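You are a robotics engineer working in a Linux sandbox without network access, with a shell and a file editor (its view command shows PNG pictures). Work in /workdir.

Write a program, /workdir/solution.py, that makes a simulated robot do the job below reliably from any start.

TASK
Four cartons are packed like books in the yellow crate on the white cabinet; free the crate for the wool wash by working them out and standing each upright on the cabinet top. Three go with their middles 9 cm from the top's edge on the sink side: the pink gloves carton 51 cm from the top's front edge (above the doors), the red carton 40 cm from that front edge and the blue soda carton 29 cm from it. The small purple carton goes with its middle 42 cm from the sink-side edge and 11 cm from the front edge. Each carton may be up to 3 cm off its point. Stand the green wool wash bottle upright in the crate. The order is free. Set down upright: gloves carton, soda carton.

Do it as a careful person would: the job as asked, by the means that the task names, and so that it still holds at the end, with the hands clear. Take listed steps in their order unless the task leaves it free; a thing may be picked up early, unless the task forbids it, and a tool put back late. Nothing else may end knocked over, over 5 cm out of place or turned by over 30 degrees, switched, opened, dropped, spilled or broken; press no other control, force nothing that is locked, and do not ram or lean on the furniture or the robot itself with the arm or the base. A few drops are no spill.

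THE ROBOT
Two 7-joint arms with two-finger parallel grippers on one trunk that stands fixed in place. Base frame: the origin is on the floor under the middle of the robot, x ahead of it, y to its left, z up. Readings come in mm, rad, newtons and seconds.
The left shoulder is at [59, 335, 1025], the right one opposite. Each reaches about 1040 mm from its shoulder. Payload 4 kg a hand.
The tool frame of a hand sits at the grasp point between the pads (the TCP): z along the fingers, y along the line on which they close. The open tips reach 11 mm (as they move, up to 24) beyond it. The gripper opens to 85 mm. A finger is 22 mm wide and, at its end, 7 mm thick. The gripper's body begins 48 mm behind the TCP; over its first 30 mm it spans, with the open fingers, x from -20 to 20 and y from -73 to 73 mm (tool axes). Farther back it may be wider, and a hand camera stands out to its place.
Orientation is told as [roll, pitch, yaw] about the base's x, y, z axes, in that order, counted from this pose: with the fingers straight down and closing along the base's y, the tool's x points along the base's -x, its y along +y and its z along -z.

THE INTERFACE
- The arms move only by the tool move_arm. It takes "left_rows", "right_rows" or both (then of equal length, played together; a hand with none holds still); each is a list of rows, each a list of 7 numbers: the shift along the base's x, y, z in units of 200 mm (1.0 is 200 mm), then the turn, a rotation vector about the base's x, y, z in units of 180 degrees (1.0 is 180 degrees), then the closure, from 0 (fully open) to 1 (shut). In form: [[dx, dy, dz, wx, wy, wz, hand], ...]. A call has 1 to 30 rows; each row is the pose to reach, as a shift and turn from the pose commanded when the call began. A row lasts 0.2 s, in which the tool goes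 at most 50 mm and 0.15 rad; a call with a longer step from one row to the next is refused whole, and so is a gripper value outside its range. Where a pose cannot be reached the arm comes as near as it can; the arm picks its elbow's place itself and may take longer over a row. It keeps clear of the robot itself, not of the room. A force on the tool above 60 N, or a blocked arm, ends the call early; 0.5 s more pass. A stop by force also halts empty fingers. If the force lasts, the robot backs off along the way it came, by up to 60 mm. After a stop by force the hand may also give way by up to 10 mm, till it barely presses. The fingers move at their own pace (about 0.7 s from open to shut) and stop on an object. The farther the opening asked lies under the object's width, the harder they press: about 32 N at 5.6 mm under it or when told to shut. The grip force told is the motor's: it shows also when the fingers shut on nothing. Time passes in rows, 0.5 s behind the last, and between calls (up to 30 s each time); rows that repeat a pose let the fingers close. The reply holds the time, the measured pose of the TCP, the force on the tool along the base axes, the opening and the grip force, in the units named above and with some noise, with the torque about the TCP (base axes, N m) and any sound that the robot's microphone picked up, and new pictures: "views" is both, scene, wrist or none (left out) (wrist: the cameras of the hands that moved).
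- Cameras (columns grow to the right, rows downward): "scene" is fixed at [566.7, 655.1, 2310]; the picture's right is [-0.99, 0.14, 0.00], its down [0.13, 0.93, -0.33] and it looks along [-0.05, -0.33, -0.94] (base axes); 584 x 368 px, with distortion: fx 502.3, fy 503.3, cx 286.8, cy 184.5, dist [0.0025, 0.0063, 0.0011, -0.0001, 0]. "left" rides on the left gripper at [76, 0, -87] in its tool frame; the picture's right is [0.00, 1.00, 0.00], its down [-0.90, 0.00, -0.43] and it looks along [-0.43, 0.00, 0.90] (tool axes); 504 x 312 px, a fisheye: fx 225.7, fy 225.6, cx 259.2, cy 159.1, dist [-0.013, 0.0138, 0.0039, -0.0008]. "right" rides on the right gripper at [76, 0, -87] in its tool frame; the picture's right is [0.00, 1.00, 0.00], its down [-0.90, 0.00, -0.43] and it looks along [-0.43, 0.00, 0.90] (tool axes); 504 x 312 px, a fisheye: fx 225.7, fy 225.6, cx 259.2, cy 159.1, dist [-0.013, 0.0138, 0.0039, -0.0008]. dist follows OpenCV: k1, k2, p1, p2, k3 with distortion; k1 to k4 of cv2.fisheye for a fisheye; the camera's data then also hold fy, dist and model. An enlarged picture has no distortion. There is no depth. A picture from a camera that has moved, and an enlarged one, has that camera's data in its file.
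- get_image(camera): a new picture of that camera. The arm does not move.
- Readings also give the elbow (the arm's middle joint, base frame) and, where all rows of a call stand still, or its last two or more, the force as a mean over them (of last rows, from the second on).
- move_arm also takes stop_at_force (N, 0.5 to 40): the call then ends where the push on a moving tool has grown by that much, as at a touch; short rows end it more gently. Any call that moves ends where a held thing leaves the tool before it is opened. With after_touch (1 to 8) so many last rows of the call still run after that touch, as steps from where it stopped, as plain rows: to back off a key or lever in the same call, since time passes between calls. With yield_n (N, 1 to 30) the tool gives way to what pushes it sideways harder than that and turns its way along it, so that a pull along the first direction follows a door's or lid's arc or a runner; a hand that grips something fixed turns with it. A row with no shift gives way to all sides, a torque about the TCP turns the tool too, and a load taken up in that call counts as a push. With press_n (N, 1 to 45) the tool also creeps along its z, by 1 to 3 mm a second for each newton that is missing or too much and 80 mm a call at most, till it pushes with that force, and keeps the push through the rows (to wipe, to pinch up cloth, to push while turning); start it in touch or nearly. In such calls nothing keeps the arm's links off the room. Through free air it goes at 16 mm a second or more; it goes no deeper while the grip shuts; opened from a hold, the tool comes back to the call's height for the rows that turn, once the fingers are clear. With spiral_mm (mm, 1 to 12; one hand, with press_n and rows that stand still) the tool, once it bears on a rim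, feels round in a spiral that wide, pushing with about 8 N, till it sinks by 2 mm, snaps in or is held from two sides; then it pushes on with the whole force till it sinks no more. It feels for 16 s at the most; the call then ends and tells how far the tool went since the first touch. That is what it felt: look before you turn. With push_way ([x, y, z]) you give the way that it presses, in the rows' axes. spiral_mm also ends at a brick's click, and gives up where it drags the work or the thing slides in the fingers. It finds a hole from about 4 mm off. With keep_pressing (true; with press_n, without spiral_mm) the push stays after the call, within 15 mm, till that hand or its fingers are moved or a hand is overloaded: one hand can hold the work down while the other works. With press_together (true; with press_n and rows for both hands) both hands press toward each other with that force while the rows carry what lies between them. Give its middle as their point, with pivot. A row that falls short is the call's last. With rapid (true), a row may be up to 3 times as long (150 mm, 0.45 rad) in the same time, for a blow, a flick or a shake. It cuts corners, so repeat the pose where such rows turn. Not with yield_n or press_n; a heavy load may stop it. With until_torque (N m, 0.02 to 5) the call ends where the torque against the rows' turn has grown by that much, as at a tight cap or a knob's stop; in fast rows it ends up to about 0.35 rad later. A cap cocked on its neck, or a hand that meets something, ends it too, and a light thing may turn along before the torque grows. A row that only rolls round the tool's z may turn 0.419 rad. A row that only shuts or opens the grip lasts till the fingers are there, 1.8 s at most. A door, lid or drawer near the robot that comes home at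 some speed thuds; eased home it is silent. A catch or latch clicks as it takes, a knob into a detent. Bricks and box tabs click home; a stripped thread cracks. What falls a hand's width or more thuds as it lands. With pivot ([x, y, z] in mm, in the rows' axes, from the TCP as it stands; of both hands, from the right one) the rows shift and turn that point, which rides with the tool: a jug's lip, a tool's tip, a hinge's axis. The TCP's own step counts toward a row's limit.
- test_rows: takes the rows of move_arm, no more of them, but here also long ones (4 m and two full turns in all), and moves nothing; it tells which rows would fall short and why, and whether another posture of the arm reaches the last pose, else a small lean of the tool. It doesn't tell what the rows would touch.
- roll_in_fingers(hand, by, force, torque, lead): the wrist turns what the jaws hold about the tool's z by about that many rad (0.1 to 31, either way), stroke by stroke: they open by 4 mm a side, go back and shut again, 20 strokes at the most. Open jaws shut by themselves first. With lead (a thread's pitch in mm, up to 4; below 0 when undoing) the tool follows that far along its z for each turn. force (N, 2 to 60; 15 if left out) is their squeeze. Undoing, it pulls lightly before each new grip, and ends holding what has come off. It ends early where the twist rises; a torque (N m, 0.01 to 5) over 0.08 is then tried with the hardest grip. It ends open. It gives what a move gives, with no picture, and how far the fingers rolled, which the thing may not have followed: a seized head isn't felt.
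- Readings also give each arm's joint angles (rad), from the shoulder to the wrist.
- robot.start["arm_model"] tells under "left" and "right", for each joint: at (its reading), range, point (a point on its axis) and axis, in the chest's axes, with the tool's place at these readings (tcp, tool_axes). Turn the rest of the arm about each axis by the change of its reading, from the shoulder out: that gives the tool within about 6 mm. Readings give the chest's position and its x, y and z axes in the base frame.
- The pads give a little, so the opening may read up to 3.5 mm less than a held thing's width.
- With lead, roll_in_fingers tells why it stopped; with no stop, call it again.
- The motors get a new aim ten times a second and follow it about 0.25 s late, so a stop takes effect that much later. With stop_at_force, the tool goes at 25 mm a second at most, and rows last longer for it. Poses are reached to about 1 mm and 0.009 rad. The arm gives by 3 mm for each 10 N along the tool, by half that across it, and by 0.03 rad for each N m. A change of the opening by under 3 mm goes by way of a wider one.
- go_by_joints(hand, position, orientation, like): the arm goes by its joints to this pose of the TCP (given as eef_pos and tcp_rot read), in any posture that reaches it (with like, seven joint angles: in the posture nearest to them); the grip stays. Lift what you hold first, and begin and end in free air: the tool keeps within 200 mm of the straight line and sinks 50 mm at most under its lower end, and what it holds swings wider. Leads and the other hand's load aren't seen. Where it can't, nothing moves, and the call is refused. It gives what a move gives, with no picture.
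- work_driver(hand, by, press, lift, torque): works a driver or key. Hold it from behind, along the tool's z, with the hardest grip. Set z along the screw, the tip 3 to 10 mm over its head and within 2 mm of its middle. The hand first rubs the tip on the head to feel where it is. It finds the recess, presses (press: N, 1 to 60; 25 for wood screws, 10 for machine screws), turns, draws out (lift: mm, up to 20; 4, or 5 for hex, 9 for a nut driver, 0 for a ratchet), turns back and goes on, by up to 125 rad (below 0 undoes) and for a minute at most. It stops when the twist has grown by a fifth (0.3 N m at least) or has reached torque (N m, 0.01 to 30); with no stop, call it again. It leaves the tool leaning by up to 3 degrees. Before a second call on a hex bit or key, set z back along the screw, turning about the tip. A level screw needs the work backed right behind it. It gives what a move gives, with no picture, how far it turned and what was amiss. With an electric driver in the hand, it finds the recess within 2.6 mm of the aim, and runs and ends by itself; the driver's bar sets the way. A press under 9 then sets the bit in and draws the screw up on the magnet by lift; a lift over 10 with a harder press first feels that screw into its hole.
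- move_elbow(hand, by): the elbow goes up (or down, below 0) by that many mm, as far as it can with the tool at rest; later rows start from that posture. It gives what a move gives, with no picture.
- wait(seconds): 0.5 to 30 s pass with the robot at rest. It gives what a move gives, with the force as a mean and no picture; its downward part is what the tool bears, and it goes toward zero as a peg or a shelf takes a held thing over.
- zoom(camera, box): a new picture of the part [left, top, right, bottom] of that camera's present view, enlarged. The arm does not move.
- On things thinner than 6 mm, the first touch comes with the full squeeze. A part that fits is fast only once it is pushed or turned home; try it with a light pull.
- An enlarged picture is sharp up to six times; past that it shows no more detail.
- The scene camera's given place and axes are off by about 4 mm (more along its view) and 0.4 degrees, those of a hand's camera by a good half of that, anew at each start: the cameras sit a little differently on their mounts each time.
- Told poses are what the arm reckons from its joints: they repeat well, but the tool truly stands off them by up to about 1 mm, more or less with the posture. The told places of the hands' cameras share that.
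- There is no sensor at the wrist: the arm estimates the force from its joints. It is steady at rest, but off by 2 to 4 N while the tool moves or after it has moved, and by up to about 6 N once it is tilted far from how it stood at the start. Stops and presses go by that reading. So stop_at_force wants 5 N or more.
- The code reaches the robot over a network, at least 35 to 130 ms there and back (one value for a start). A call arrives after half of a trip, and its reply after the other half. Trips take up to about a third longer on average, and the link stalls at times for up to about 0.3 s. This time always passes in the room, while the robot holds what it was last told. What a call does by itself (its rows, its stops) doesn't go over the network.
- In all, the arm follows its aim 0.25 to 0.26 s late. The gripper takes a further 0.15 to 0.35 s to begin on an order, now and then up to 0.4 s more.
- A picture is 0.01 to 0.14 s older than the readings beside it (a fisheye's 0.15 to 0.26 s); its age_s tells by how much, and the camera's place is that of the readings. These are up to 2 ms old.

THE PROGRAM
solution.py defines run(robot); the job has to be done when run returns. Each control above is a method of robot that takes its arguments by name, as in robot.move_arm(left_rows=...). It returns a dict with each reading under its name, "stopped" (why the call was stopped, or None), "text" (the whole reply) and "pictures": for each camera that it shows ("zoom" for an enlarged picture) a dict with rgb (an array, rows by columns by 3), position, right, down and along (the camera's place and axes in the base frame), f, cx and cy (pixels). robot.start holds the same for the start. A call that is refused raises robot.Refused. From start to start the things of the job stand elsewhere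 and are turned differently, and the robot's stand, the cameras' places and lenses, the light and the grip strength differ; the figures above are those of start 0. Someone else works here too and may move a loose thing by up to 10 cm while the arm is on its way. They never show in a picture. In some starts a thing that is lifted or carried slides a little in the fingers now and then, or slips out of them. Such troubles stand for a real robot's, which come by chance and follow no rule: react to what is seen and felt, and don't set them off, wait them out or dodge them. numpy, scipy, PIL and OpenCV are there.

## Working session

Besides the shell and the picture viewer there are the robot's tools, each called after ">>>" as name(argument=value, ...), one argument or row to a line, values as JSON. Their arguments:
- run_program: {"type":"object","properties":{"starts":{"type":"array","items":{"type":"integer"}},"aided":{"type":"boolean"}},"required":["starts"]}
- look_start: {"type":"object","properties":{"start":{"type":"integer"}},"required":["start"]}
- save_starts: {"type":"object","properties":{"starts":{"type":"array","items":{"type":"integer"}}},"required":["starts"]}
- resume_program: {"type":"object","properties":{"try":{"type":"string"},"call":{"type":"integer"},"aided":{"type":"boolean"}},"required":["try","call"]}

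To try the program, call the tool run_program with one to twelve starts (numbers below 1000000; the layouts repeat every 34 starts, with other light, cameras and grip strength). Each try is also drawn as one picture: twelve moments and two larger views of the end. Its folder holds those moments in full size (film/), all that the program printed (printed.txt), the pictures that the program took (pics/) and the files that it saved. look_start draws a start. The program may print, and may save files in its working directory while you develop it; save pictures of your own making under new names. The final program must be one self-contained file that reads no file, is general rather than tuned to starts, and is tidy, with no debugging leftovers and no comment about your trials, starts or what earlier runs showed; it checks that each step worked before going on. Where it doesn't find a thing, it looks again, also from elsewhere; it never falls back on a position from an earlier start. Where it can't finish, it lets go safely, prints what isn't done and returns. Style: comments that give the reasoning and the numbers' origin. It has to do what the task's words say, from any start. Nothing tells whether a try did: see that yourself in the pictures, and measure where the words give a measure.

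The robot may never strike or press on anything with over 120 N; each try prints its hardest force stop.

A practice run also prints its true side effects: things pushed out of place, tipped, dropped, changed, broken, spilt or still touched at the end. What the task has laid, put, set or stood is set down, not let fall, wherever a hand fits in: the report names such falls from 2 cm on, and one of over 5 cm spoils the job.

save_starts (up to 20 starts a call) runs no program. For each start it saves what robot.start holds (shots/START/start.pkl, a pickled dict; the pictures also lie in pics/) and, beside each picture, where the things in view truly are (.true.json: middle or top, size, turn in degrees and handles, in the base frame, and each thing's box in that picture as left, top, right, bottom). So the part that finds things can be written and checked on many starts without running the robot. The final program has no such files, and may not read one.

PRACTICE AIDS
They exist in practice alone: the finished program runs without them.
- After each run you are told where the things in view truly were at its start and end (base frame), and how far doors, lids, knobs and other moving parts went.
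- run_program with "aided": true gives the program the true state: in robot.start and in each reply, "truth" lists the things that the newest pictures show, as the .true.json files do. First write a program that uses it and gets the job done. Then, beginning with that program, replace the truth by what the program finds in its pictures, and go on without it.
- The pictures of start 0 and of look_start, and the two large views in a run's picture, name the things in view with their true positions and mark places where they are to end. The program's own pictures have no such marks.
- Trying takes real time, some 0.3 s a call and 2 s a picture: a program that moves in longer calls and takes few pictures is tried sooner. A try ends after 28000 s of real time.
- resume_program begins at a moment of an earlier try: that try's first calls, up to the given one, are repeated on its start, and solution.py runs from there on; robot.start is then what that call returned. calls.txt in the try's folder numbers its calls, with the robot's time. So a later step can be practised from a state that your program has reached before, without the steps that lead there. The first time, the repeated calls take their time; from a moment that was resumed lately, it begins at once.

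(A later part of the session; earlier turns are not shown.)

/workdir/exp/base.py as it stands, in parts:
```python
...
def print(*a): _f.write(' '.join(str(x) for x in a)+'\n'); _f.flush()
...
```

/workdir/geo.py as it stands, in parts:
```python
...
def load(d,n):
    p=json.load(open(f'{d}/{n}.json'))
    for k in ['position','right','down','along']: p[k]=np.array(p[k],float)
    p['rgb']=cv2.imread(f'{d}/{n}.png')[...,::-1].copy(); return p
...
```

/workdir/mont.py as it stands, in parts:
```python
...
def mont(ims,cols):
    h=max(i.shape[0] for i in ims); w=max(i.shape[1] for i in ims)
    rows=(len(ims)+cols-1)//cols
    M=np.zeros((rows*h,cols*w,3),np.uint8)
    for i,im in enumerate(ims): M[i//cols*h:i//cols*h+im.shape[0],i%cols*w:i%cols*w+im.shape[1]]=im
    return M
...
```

View /workdir/v/a.png

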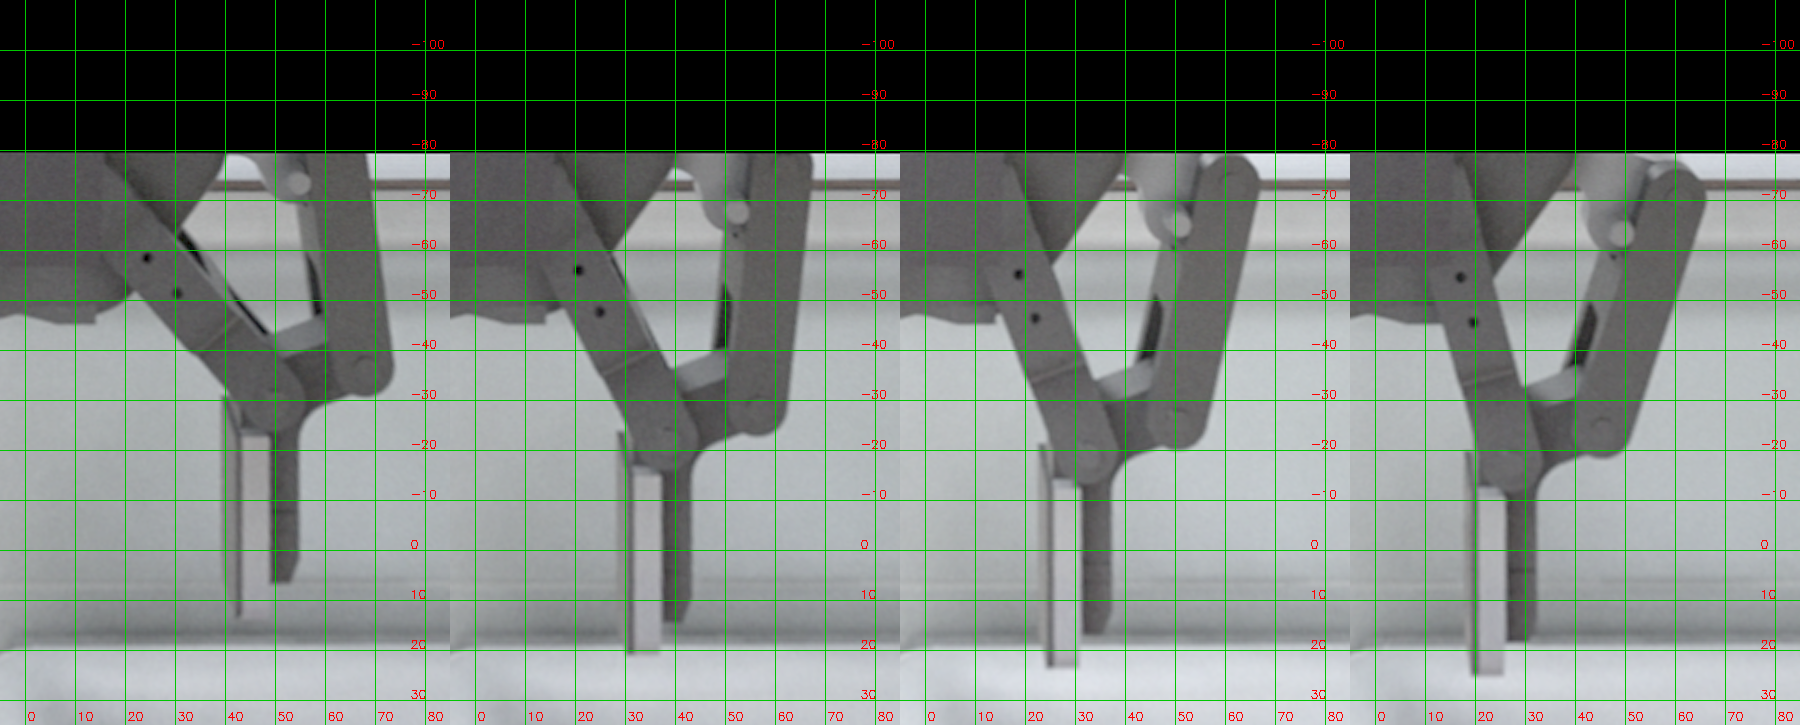

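```bash
cd /workdir && ls && cat geo.py && cat kin0.py
```

```text
an6.py
exp
geo.py
kin0.py
log.txt
mont.py
pics
runs
shots
show.sh
solution.py
start0
summ.py
v
import numpy as np, json, cv2
def load(d,n):
    p=json.load(open(f'{d}/{n}.json'))
    for k in ['position','right','down','along']: p[k]=np.array(p[k],float)
    p['rgb']=cv2.imread(f'{d}/{n}.png')[...,::-1].copy(); return p
def project(p,X):
    X=np.asarray(X,float)-p['position']; x,y,z=X@p['right'],X@p['down'],X@p['along']
    m=p.get('model'); fy=p.get('fy',p['f'])
    if m=='fisheye':
        r=np.hypot(x,y)+1e-9; th=np.arctan2(r,z); k=p['dist']; t2=th*th
        s=th*(1+t2*(k[0]+t2*(k[1]+t2*(k[2]+t2*k[3]))))/r; a,b=x*s,y*s
    else:
        a,b=x/z,y/z
        if m=='radial':
            k1,k2,p1,p2,k3=p['dist']; r2=a*a+b*b; g=1+r2*(k1+r2*(k2+r2*k3))
            a,b=a*g+2*p1*a*b+p2*(r2+2*a*a),b*g+p1*(r2+2*b*b)+2*p2*a*b
    return np.stack([p['cx']+p['f']*a,p['cy']+fy*b],-1)
def ray(p,uv):
    uv=np.asarray(uv,float); a=(uv[...,0]-p['cx'])/p['f']; b=(uv[...,1]-p['cy'])/p.get('fy',p['f'])
    if p.get('model')=='fisheye':
        rd=np.hypot(a,b)+1e-9; th=rd.copy(); k=p['dist']
        for _ in range(8):
            t2=th*th; th=rd/(1+t2*(k[0]+t2*(k[1]+t2*(k[2]+t2*k[3]))))
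        v=np.stack([a/rd*np.sin(th),b/rd*np.sin(th),np.cos(th)],-1)
    else: v=np.stack([a,b,np.ones_like(a)],-1)
    v=v@np.array([p['right'],p['down'],p['along']]); return v/np.linalg.norm(v,axis=-1,keepdims=True)
def onplane(p,uv,ax,val):
    d=ray(p,uv); t=(val-p['position'][ax])/d[...,ax]; return p['position']+d*np.asarray(t)[...,None]
def tri(obs):
    A=np.zeros((3,3)); b=np.zeros(3)
    for p,uv in obs:
        d=ray(p,uv); M=np.eye(3)-np.outer(d,d); A+=M; b+=M@p['position']
    return np.linalg.solve(A,b)
import numpy as np,pickle
from scipy.spatial.transform import Rotation as Rot
R0=np.diag([-1.,1.,-1.])
class Arm:
    def __init__(s,m,chest):
        s.at=np.array(m['at']); s.pt=np.array(m['point'])+chest; s.ax=np.array(m['axis']); s.ax/=np.linalg.norm(s.ax,axis=1)[:,None]
        s.tcp=np.array(m['tcp'])+chest; s.R=np.array(m['tool_axes']).T; s.rng=np.array(m['range'])
    def fk(s,q):
        R=np.eye(3); t=np.zeros(3); P=[];A=[]
        for i in range(7):
            P.append(R@s.pt[i]+t); A.append(R@s.ax[i])
            Ri=Rot.from_rotvec(s.ax[i]*(q[i]-s.at[i])).as_matrix()
            t=t+R@(s.pt[i]-Ri@s.pt[i]); R=R@Ri
        return R@s.tcp+t,R@s.R,np.array(P),np.array(A)
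    def ik(s,q,p,R,W=np.ones(7),it=6):
        q=np.array(q,float)
        for _ in range(it):
            pp,RR,P,A=s.fk(q)
            e=np.r_[(p-pp)/1000,Rot.from_matrix(R@RR.T).as_rotvec()]
            J=np.vstack([np.cross(A,pp-P).T/1000,A.T])*W
            q=np.clip(q+W*(J.T@np.linalg.solve(J@J.T+1e-5*np.eye(6),e)),s.rng[:,0],s.rng[:,1])
        return q
if __name__=='__main__':
    st=pickle.load(open('shots/0/start.pkl','rb')); log=pickle.load(open('runs/003_start0/log.pkl','rb'))
    for h in ['right','left']:
        a=Arm(st['arm_model'][h],np.array(st['chest position'])); last=st
        for tag,r in log:
            if h+'_joint angles' not in r: continue
            q0=np.array(last[h+'_joint angles']); q1=np.array(r[h+'_joint angles']); last=r
            if abs(q1-q0).max()<0.05 or tag=='flip': continue
            p0,Ra,_,_=a.fk(q0); p1,Rb,P1,_=a.fk(q1); rv=Rot.from_matrix(Rb@Ra.T).as_rotvec(); q=q0
            for k in np.linspace(0,1,30)[1:]: q=a.ik(q,p0+(p1-p0)*k,Rot.from_rotvec(rv*k).as_matrix()@Ra,it=3)
            print(h,tag,'fkerr',(p1-r[h+'_eef_pos']).round(1),'dq',(q-q1).round(2),'elbow',(a.fk(q)[2][3]-P1[3]).round())
```

```bash
cd /workdir && cat exp/base.py && cat exp/e3.py && cat summ.py && cat mont.py && cat show.sh
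```

```text
import numpy as np, time, pickle, json
from scipy.spatial.transform import Rotation as Rot
_f=open('log.txt','w')
def print(*a): _f.write(' '.join(str(x) for x in a)+'\n'); _f.flush()
R0=np.diag([-1.,1.,-1.])
def tool_R(az,tilt,flip=True):
    az,tilt=np.radians([az,tilt])
    R=Rot.from_euler('z',az).as_matrix()@Rot.from_euler('y',-tilt).as_matrix()@R0
    return R@np.diag([-1.,-1.,1.]) if flip else R
class Bot:
    def __init__(s,robot):
        s.r=robot; s.last=dict(robot.start); s.hand={'left':0.,'right':0.}; s.n=0; s.log=[]
    def upd(s,rep,tag=''):
        s.last.update(rep); s.rep=rep
        s.log.append((tag,{k:v for k,v in rep.items()}))
        return rep
    def pose(s,h):
        return np.array(s.last[h+'_eef_pos']),Rot.from_euler('xyz',s.last[h+'_tcp_rot']).as_matrix()@R0
    def go(s,h,p=None,R=None,gap=None,step=35,astep=0.12,rv=None,hold=0,tag='',**kw):
        p0,Rc=s.pose(h)
        p=p0 if p is None else np.array(p,float)
        if rv is None: rv=np.zeros(3) if R is None else Rot.from_matrix(R@Rc.T).as_rotvec()
        if gap is not None: s.hand[h]=float(np.clip(1-gap/85,0,1))
        n=int(max(1,np.ceil(np.linalg.norm(p-p0)/step),np.ceil(np.linalg.norm(rv)/astep)))
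        assert n+hold<=30,n
        rows=[[*((p-p0)*k/n/200),*(rv*k/n/np.pi),s.hand[h]] for k in range(1,n+1)]
        rows+=[rows[-1]]*hold
        rows=[[float(x) for x in r] for r in rows]
        t=time.time()
        rep=s.upd(s.r.move_arm(**{h+'_rows':rows},**kw),tag)
        q,Rq=s.pose(h)
        print(tag,h,'t%.1f'%rep['clock'],'p',q,'err',(q-p).round(),'F',rep[h+'_wrist_force'],'gap',rep[h+'_finger_gap'],rep[h+'_gripper_force'],'q',np.round(rep[h+'_joint angles'],1),rep['stopped'] or '',rep.get('sound',''))
        assert rep['stopped'] or np.linalg.norm(q-p)<15
        return rep
    def save(s): pickle.dump(s.log,open('log.pkl','wb'))
N={'pink':'gloves box','red':'colour catcher box','blue':'washing soda box','purple':'moth sachet box','bottle':'wool wash bottle','crate':'can crate','top':'white cabinet top'}
def run(robot):
    b=Bot(robot); t0=time.time()
    try: main(robot,b)
    except AssertionError as e: print('ABORT',e)
    b.save(); print('real',time.time()-t0)
def main(robot,b):
    T={}
    def tr(rep,k=None,h=None):
        for t in rep.get('truth',[]):
            if 'centre' in t or t['name']==N['top']: T[t['name']]=t
        if k:
            t=T[N[k]]; print('    truth',k,t['centre'],t['yaw'],t['tilt'],'rel',(np.array(t['centre'])-b.pose(h)[0]).round(),'' if any(x['name']==N[k] for x in rep['truth']) else 'OLD')
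    tr(robot.start)
    C=lambda k:np.array(T[N[k]]['centre'])
    o=np.array(T[N['top']]['top'])-[300,400,0]
    b.go('left',[380,380,1220],tag='up'); b.go('right',[380,-250,1220],tag='up')
    for h in ['left','right']: b.go(h,rv=np.array([0,0,-np.pi*np.sign(robot.start['arm_model'][h]['axis'][6][2])]),astep=0.3,tag='flip')
    b.go('right',gap=0,hold=4,tag='empty'); S=b.last['right_gripper_force']
    if abs(C('crate')[1]+1)<0.5:
        b.go('left',[380,130,1220],tool_R(-90,65),tag='v')
        b.go('right',[380,-150,1170],tool_R(90,0),tag='v')
        for g in [85,62,50,40]:
            b.go('right',gap=g,tag='gap'); b.upd(robot.zoom(camera='left',box=[180,20,340,180]),'zoom')
        b.go('right',[380,-200,1200],tool_R(0,20),tag='v')
    b.go('left',[380,380,1220],tool_R(-20,30),tag='park')
    def mv(h,k,p,R=None,tag='',**kw):
        r=b.go(h,p,R,tag=tag,views='wrist',**kw); tr(r,k,h)
        if r[h+'_finger_gap']<T[N[k]]['size'][1]*0.66 and k!='bottle' or r[h+'_finger_gap']<30 or (r['stopped'] and tag!='set'):
            print('LOST',r['text']); b.upd(robot.wait(seconds=1.0)); tr(b.upd(robot.get_image(camera='scene')),k,h); tr(b.upd(robot.get_image(camera=h)),k,h); return False
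        return True
    def carton(h,k,tilt,low,goal,az2,under):
      for attempt in range(3):
        if T[N[k]]['tilt']>5 or T[N[k]]['foot_top_z'][0]>880: assert 0,'fallen'
        H=T[N[k]]['size'][2]; W=T[N[k]]['size'][1]; t=np.radians(tilt); e=22.3 if W<50 else 20
        yaw=lambda:(T[N[k]]['yaw']+90)%180-90
        c=C(k); R=tool_R(yaw(),tilt)
        g=np.array([c[0]-8*np.sin(t),c[1],low+e*np.cos(t)+11*np.sin(t)])
        tr(b.go(h,[g[0],g[1],1150],R,gap=W+22,tag=k+' above',views='wrist'),k,h)
        c=C(k); g[:2]=c[0]-8*np.sin(t),c[1]
        tr(b.go(h,g+[0,0,45],tool_R(yaw(),tilt),tag='near',views='wrist'),k,h); r=b.go(h,g,tag='down',stop_at_force=8); assert not r['stopped']
        tr(b.go(h,gap=W-under,tag='shut',views='wrist'),k,h)
        up={'pink':105,'blue':160,'red':178,'purple':105}[k]
        p=np.array([o[0]+goal[0],o[1]+goal[1],g[2]-4]); R2=tool_R(az2,tilt)
        mid=[o[0]+300,g[1]-10,g[2]+up] if k=='pink' else [g[0],p[1],g[2]+up]
        ok=mv(h,k,g+[0,0,15],step=10,tag='lift') and mv(h,k,g+[0,0,45],step=15,tag='lift') and mv(h,k,g+[0,0,80],step=15,tag='lift') and mv(h,k,g+[0,0,up],step=20,tag='lift') and mv(h,k,mid,step=25,tag='carry') and (k!='pink' or mv(h,k,[mid[0],p[1],mid[2]],tag='carry')) and mv(h,k,[p[0],p[1],g[2]+up],R2,step=25,tag='carry') and mv(h,k,p+[0,0,30],step=25,tag='lower') and mv(h,k,p-[0,0,5],stop_at_force=6,tag='set')
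        tr(b.go(h,gap=W+12,tag='open',views='wrist'),k,h)
        q=b.pose(h)[0]; tr(b.go(h,[q[0]-20,q[1],1150],tag='away',views='wrist'),k,h)
        if ok: return
    u=3.0 if S>20 else 4.0
    carton('right','pink',40,1027,(510,90),0,u)
    carton('right','blue',10,1027,(290,90),60,8)
    carton('right','red',30,985,(400,90),70,u+0.5)
    b.go('right',[450,-280,1200],tool_R(0,30),tag='park')
    carton('left','purple',5,968,(110,420),0,u-0.7)
    b.go('left',[380,400,1250],tool_R(0,30),tag='park')
    h='right';k='bottle'
    def cap():
        t=T[N[k]]; a=np.radians(t['yaw']); return np.array([t['centre'][0]+5*np.cos(a),t['centre'][1]+5*np.sin(a),1113])
    for attempt in range(3):
        assert T[N[k]]['tilt']<5
        c=cap(); az=np.degrees(np.arctan2(c[1]+335,c[0]-59)); R=tool_R(az,60)
        tr(b.go(h,c-160*R[:,2],R,gap=85,tag='pre',views='wrist'),k,h); c=cap()
        tr(b.go(h,c-70*R[:,2],tag='pre',views='wrist'),k,h); c=cap(); g=c-5*R[:,2]+[0,0,3]; r=b.go(h,g,tag='in',stop_at_force=8); assert not r['stopped']
        tr(b.go(h,gap=0,tag='shut',views='wrist'),k,h)
        cr=C('crate')
        ok=mv(h,k,g+[0,0,15],step=10,tag='lift') and mv(h,k,g+[0,0,45],step=10,tag='lift') and mv(h,k,[cr[0]+230,o[1]+235,g[2]+45],step=20,tag='carry') and mv(h,k,[cr[0]+200,o[1]+225,g[2]+120],step=20,tag='carry') and mv(h,k,[cr[0],cr[1],g[2]+120],step=20,tag='carry') and mv(h,k,[cr[0],cr[1],g[2]+30],step=20,tag='lower') and mv(h,k,[cr[0],cr[1],g[2]-5],stop_at_force=8,tag='set')
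        tr(b.go(h,gap=85,tag='open',views='wrist'),k,h)
        tr(b.go(h,b.pose(h)[0]-100*R[:,2],tag='away',views='both'),k,h)
        if ok: break
import json,glob,pickle
import numpy as np
def truth(s):
    th={}
    for c in ['left','right','scene']:
        for t in json.load(open(f'shots/{s}/pics/000_{c}.true.json'))['things']: th[t['name']]=t
    return th
if __name__=='__main__':
  names=set()
  for s in range(40):
    th=truth(s); names|=set(th)
    th.setdefault('white cabinet top',{'top':[290,380,0],'yaw':999}); top=np.array(th['white cabinet top']['top']); cr=np.array(th['can crate']['centre'])
    o=top[:2]-[290,380]
    def rel(n,o):
        if n not in th: return 'NA'
        t=th[n]; p=np.array(t['centre'])[:2]-o[:2]; return '%4d,%4d,%4d'%(p[0],p[1],t['yaw'])
    print('%2d'%s,'corner',o,th['white cabinet top']['yaw'],'crate',rel('can crate',o),'| soda',rel('washing soda box',cr),'| red',rel('colour catcher box',cr),'| pink',rel('gloves box',cr),'| purp',rel('moth sachet box',cr),'| amm',rel('ammonia bottle',cr),'| wool',rel('wool wash bottle',o))
  print(names)
import sys,cv2,numpy as np
def mont(ims,cols):
    h=max(i.shape[0] for i in ims); w=max(i.shape[1] for i in ims)
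    rows=(len(ims)+cols-1)//cols
    M=np.zeros((rows*h,cols*w,3),np.uint8)
    for i,im in enumerate(ims): M[i//cols*h:i//cols*h+im.shape[0],i%cols*w:i%cols*w+im.shape[1]]=im
    return M
if __name__=='__main__':
    out,cols,d=sys.argv[1],int(sys.argv[2]),sys.argv[3]
    ims=[]
    for n in sys.argv[4:]:
        im=cv2.imread(f'{d}/{n}.png'); cv2.putText(im,n,(5,18),0,0.6,(0,0,255),2); ims.append(im)
    cv2.imwrite(out,mont(ims,cols))
#!/bin/bash
sed -e 's/stopped in row \([0-9]*\) ([a-z]* hand): the force on the tool changed by.*/TOUCH/' -e 's/ err \[[^]]*\]//' -e 's/ q \[[^]]*\]//' -e 's/  */ /g' -e 's/\.0\([],]\)/\1/g' "$1" | cut -c1-260
```

```bash
cd /workdir && python3 summ.py && ls start0/pics shots/1/pics runs/006_start59 runs/006_start59/pics | head -120 && python3 -c "
import pickle
st=pickle.load(open('shots/1/start.pkl','rb'))
print(st.keys()); print({k:(v if k!='rgb' else v.shape) for k,v in st['pictures']['scene'].items()}); print(st['text'])
"; python3 -c "import numpy,scipy,cv2,sys;print(numpy.__version__,scipy.__version__,cv2.__version__,sys.version)"
```

```text
 0 corner [ 330. -230.] -90.0 crate  110, 229, -90 | soda    0,  85,   0 | red    0,  33,   0 | pink    0, -11,   0 | purp    0, -55,   0 | amm  192, 135, -49 | wool  533, 166, -12
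 1 corner [ 330. -230.] -90.0 crate  110, 215, -90 | soda  -31,  98,   0 | red    0,  33,   0 | pink    0, -11,   0 | purp    0, -55,   0 | amm  192, 135, -49 | wool  481, 197, 144
 2 corner [ 330. -230.] -90.0 crate  110, 229, -90 | soda    0,  85,   0 | red    0,  33,   0 | pink    0, -11,   0 | purp    0, -55,   0 | amm  192, 135, -49 | wool  467, 281,  75
 3 corner [ 330. -230.] -90.0 crate  110, 177, -90 | soda    0,  85,   0 | red    0,  33,   0 | pink    0, -11,   0 | purp    0, -55,   0 | amm  192, 135, -49 | wool  493, 172, 123
 4 corner [ 330. -230.] -90.0 crate  110, 187, -90 | soda   36,  98,   0 | red    0,  32,   0 | pink    0, -12,   0 | purp    0, -56,   0 | amm  192, 134, -49 | wool  543, 158,  -8
 5 corner [ 380. -230.] -90.0 crate  110, 221, -90 | soda    0,  85,   0 | red    0,  33,   0 | pink    0, -11,   0 | purp    0, -55,   0 | amm  192, 135, -49 | wool  378, 211,-107
 6 corner [ 330. -230.] -90.0 crate   80, 150, -90 | soda   40,  95,   0 | red   -1,  33,   0 | pink   -1, -11,   0 | purp   -1, -55,   0 | amm  191, 135, -49 | wool  443, 151,   2
 7 corner [ 380. -180.] -90.0 crate   77, 150, -90 | soda    0,  85,   0 | red    0,  33,   0 | pink    0, -11,   0 | purp    0, -55,   0 | amm  192, 135, -49 | wool  566, 289,-141
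 8 corner [ 380. -280.] -90.0 crate  110, 203, -90 | soda  -33,  98,   0 | red    0,  33,   0 | pink    0, -11,   0 | purp    0, -55,   0 | amm  192, 135, -49 | wool  451, 201, 122
 9 corner [ 330. -230.] -90.0 crate  110, 205, -90 | soda    0,  85,   0 | red    0,  33,   0 | pink    0, -11,   0 | purp    0, -55,   0 | amm  192, 135, -49 | wool  424, 192,   5
10 corner [ 430. -180.] -90.0 crate  110, 194, -90 | soda   33,  94,   0 | red    0,  33,   0 | pink    0, -11,   0 | purp    0, -55,   0 | amm  192, 135, -49 | wool  519, 273,   4
11 corner [ 380. -280.] -90.0 crate  110, 207, -90 | soda   22,  96,   0 | red    0,  33,   0 | pink    0, -11,   0 | purp    0, -55,   0 | amm  192, 135, -49 | wool  567, 342, -88
12 corner [ 330. -230.] -90.0 crate   84, 150, -90 | soda  -25,  94,   0 | red    0,  33,   0 | pink    0, -11,   0 | purp    0, -55,   0 | amm  192, 135, -49 | wool  378, 212, -35
13 corner [ 330. -230.] -90.0 crate  110, 208, -90 | soda    5,  93,   0 | red    0,  33,   0 | pink    0, -11,   0 | purp    0, -55,   0 | amm  192, 135, -49 | wool  351, 211,-175
14 corner [ 330. -130.] -90.0 crate   92, 150, -90 | soda    0,  85,   0 | red    0,  33,   0 | pink    0, -11,   0 | purp    0, -55,   0 | amm  192, 135, -49 | wool  555, 285,-180
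15 corner [ 380. -280.] -90.0 crate   88, 150, -90 | soda   25,  93,   0 | red    0,  33,   0 | pink    0, -11,   0 | purp    0, -55,   0 | amm  192, 135, -49 | wool  553, 298,  20
16 corner [ 380. -230.] -90.0 crate   72, 150, -90 | soda    0,  85,   0 | red    0,  33,   0 | pink    0, -11,   0 | purp    0, -55,   0 | amm  192, 135, -49 | wool  530, 325, 126
17 corner [ 330. -280.] -90.0 crate  110, 199, -90 | soda  -19,  99,   0 | red    0,  33,   0 | pink    0, -11,   0 | purp    0, -55,   0 | amm  192, 135, -49 | wool  487, 247,  30
18 corner [ 380. -280.] -90.0 crate  110, 218, -90 | soda    0,  85,   0 | red    0,  33,   0 | pink    0, -11,   0 | purp    0, -55,   0 | amm  192, 135, -49 | wool  459, 184,  25
19 corner [ 330. -180.] -90.0 crate  110, 234, -90 | soda    0,  85,   0 | red    0,  33,   0 | pink    0, -11,   0 | purp    0, -55,   0 | amm  192, 135, -49 | wool  528, 270, 180
20 corner [ 380. -280.] -90.0 crate  110, 177, -90 | soda   24,  93,   0 | red    0,  33,   0 | pink    0, -11,   0 | purp    0, -55,   0 | amm  192, 135, -49 | wool  469, 190,   1
21 corner [ 330. -280.] -90.0 crate  110, 200, -90 | soda    0,  85,   0 | red    0,  33,   0 | pink    0, -11,   0 | purp    0, -55,   0 | amm  192, 135, -49 | wool  566, 267,  69
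22 corner [ 380. -180.] -90.0 crate   78, 150, -90 | soda   21,  95,   0 | red    0,  33,   0 | pink    0, -11,   0 | purp    0, -55,   0 | amm  192, 135, -49 | wool  516, 245, -88
23 corner [0 0] 999 crate  396,-130, -90 | soda  -21,  99,   0 | red    0,  33,   0 | pink    0, -11,   0 | purp    0, -55,   0 | amm  192, 135, -49 | wool  871,  -8,-110
24 corner [ 330. -230.] -90.0 crate  110, 188, -90 | soda    0,  85,   0 | red    0,  33,   0 | pink    0, -11,   0 | purp    0, -55,   0 | amm  192, 135, -49 | wool  472, 174, -58
25 corner [ 330. -230.] -90.0 crate  110, 209, -90 | soda    0,  85,   0 | red    0,  33,   0 | pink    0, -11,   0 | purp    0, -55,   0 | amm  192, 135, -49 | wool  441, 197, 145
26 corner [ 380. -230.] -90.0 crate  110, 188, -90 | soda    0,  85,   0 | red    0,  33,   0 | pink    0, -11,   0 | purp    0, -55,   0 | amm  192, 135, -49 | wool  486, 245, -10
27 corner [ 330. -230.] -90.0 crate  110, 194, -90 | soda    0,  85,   0 | red    0,  33,   0 | pink    0, -11,   0 | purp    0, -55,   0 | amm  192, 135, -49 | wool  524, 164,  24
28 corner [ 330. -230.] -90.0 crate  110, 236, -90 | soda    0,  85,   0 | red    0,  33,   0 | pink    0, -11,   0 | purp    0, -55,   0 | amm  192, 135, -49 | wool  366, 197,  -6
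29 corner [ 330. -230.] -90.0 crate  110, 187, -90 | soda    0,  85,   0 | red    0,  33,   0 | pink    0, -11,   0 | purp    0, -55,   0 | amm  192, 135, -49 | wool  517, 232,  74
30 corner [ 330. -230.] -90.0 crate  109, 236, -90 | soda  -40,  98,   0 | red    1,  33,   0 | pink    1, -11,   0 | purp    1, -55,   0 | amm  193, 135, -49 | wool  502, 168, 157
31 corner [0 0] 999 crate  392, -80, -90 | soda   -6,  94,   0 | red    0,  33,   0 | pink    0, -11,   0 | purp    0, -55,   0 | amm  192, 135, -49 | wool  859, -16,-107
32 corner [330.  70.] -90.0 crate  110, 174, -90 | soda    0,  85,   0 | red    0,  33,   0 | pink    0, -11,   0 | purp    0, -55,   0 | amm  192, 135, -49 | wool  553, 392, -73
33 corner [ 330. -330.] -90.0 crate  110, 189, -90 | soda    0,  85,   0 | red    0,  33,   0 | pink    0, -11,   0 | purp    0, -55,   0 | amm  192, 135, -49 | wool  566, 332,  88
34 corner [ 330. -230.] -90.0 crate  110, 229, -90 | soda    0,  85,   0 | red    0,  33,   0 | pink    0, -11,   0 | purp    0, -55,   0 | amm  192, 135, -49 | wool  533, 166, -12
35 corner [ 330. -230.] -90.0 crate  110, 215, -90 | soda  -31,  98,   0 | red    0,  33,   0 | pink    0, -11,   0 | purp    0, -55,   0 | amm  192, 135, -49 | wool  481, 197, 144
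36 corner [ 330. -230.] -90.0 crate  110, 229, -90 | soda    0,  85,   0 | red    0,  33,   0 | pink    0, -11,   0 | purp    0, -55,   0 | amm  192, 135, -49 | wool  467, 281,  75
37 corner [ 330. -230.] -90.0 crate  110, 177, -90 | soda    0,  85,   0 | red    0,  33,   0 | pink    0, -11,   0 | purp    0, -55,   0 | amm  192, 135, -49 | wool  493, 172, 123
38 corner [ 330. -230.] -90.0 crate  110, 187, -90 | soda   36,  98,   0 | red    0,  32,   0 | pink    0, -12,   0 | purp    0, -56,   0 | amm  192, 134, -49 | wool  543, 158,  -8
39 corner [ 380. -230.] -90.0 crate  110, 221, -90 | soda    0,  85,   0 | red    0,  33,   0 | pink    0, -11,   0 | purp    0, -55,   0 | amm  192, 135, -49 | wool  378, 212,-107
{'wool wash bottle', 'wool wash bottle cap', 'colour catcher box', 'white cabinet top', 'bleach jug', 'washing soda box', 'ammonia bottle', 'gloves box', 'bleach jug cap', 'moth sachet box', 'can crate', 'ammonia bottle cap'}
runs/006_start59:
calls.txt
film
film.png
log.pkl
log.txt
pics
printed.txt
solution.py

runs/006_start59/pics:
000_left.json
000_left.png
000_right.json
000_right.png
000_scene.json
000_scene.png
009_right.json
009_right.png
011_right.json
011_right.png
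013_right.json
013_right.png
014_right.json
014_right.png
016_right.json
016_right.png
017_right.json
017_right.png
018_right.json
018_right.png
019_right.json
019_right.png
021_right.json
021_right.png
022_right.json
022_right.png
023_right.json
023_right.png
025_right.json
025_right.png
026_right.json
026_right.png
027_right.json
027_right.png
028_right.json
028_right.png
030_right.json
030_right.png
032_right.json
032_right.png
034_right.json
034_right.png
035_right.json
035_right.png
036_right.json
036_right.png
038_scene.json
038_scene.png
039_right.json
039_right.png
040_right.json
040_right.png
041_right.json
041_right.png
042_right.json
042_right.png
043_right.json
043_right.png
046_right.json
046_right.png
047_right.json
047_right.png
048_right.json
048_right.png
049_right.json
049_right.png
050_right.json
050_right.png
052_right.json
052_right.png
053_right.json
053_right.png
055_right.json
055_right.png
056_right.json
056_right.png
057_right.json
057_right.png
059_right.json
059_right.png
060_right.json
060_right.png
061_right.json
061_right.png
064_right.json
064_right.png
065_right.json
065_right.png
066_right.json
066_right.png
067_right.json
067_right.png
068_right.json
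068_right.png
070_right.json
070_right.png
071_right.json
071_right.png
073_right.json
073_right.png
074_right.json
074_right.png
075_right.json
075_right.png
077_right.json
077_right.png
079_left.json
079_left.png
081_left.json
dict_keys(['stopped', 'text', 'clock', 'left_eef_pos', 'left_tcp_rot', 'left_wrist_force', 'left_torque', 'left_finger_gap', 'left_gripper_force', 'left_joint angles', 'left_elbow', 'right_eef_pos', 'right_tcp_rot', 'right_wrist_force', 'right_torque', 'right_finger_gap', 'right_gripper_force', 'right_joint angles', 'right_elbow', 'chest position', 'chest axes', 'pictures', 'arm_model'])
{'position': array([ 414.9,  517.4, 1998. ]), 'right': array([-0.9973, -0.073 ,  0.    ]), 'down': array([-0.0691,  0.9435, -0.3241]), 'along': array([ 0.0237, -0.3233, -0.946 ]), 'f': 405.4, 'cx': 286.8, 'cy': 184.5, 'fy': 406.2, 'dist': array([ 0.0025,  0.0063,  0.0011, -0.0001,  0.    ]), 'model': 'radial', 'age_s': 0.13, 'rgb': (368, 584, 3)}
clock: 0.0
left_eef_pos: [344.3, 150.8, 1208.2]
left_tcp_rot: [0.0, 0.002, -0.002]
left_wrist_force: [0.0, 0.0, 0.0]
left_torque: [0.0, 0.0, 0.0]
left_finger_gap: 85.2
left_gripper_force: 0.0
left_joint angles: [0.586, 0.072, 0.031, 1.264, -0.003, 1.808, 2.588]
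left_elbow: [88.0, 318.0, 1443.9]
right_eef_pos: [427.1, -169.6, 1153.0]
right_tcp_rot: [0.0, 0.002, 0.0]
right_wrist_force: [0.0, 0.0, 0.0]
right_torque: [0.0, 0.0, 0.0]
right_finger_gap: 85.2
right_gripper_force: 0.0
right_joint angles: [-0.01, 0.257, -0.583, 1.264, 0.14, 1.663, 2.597]
right_elbow: [162.9, -336.8, 1433.0]
chest position: [0.0, 0.1, 1024.9]
chest axes: [[1.0, -0.0002, 0.0], [0.0002, 1.0, 0.0], [0.0, 0.0, 1.0]]
2.3.5 1.16.1 4.12.0 3.13.15 (main, Aug  5 2026, 12:25:43) [GCC 15.3.0]
```

View /workdir/start0/pics/000_scene.png

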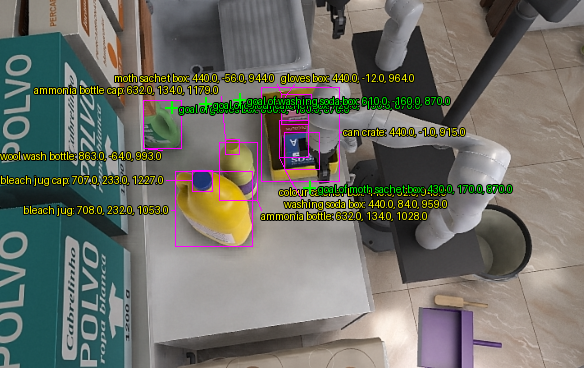

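```bash
cd /workdir && python3 mont.py v/a.png 3 runs/006_start59/pics 009_right 011_right 013_right 014_right 018_right 022_right 026_right 030_right 032_right 034_right 036_right 043_right && python3 - <<'E'
import cv2,numpy as np
from mont import mont
ims=[]
for s in [1,3,6,7,10,14,16,22,23,28,31,32]:
    im=cv2.imread(f'shots/{s}/pics/000_scene.png'); cv2.putText(im,str(s),(5,18),0,0.6,(0,0,255),2); ims.append(im)
cv2.imwrite('v/b.png',mont(ims,3))
E
```

```text
(no output)
```

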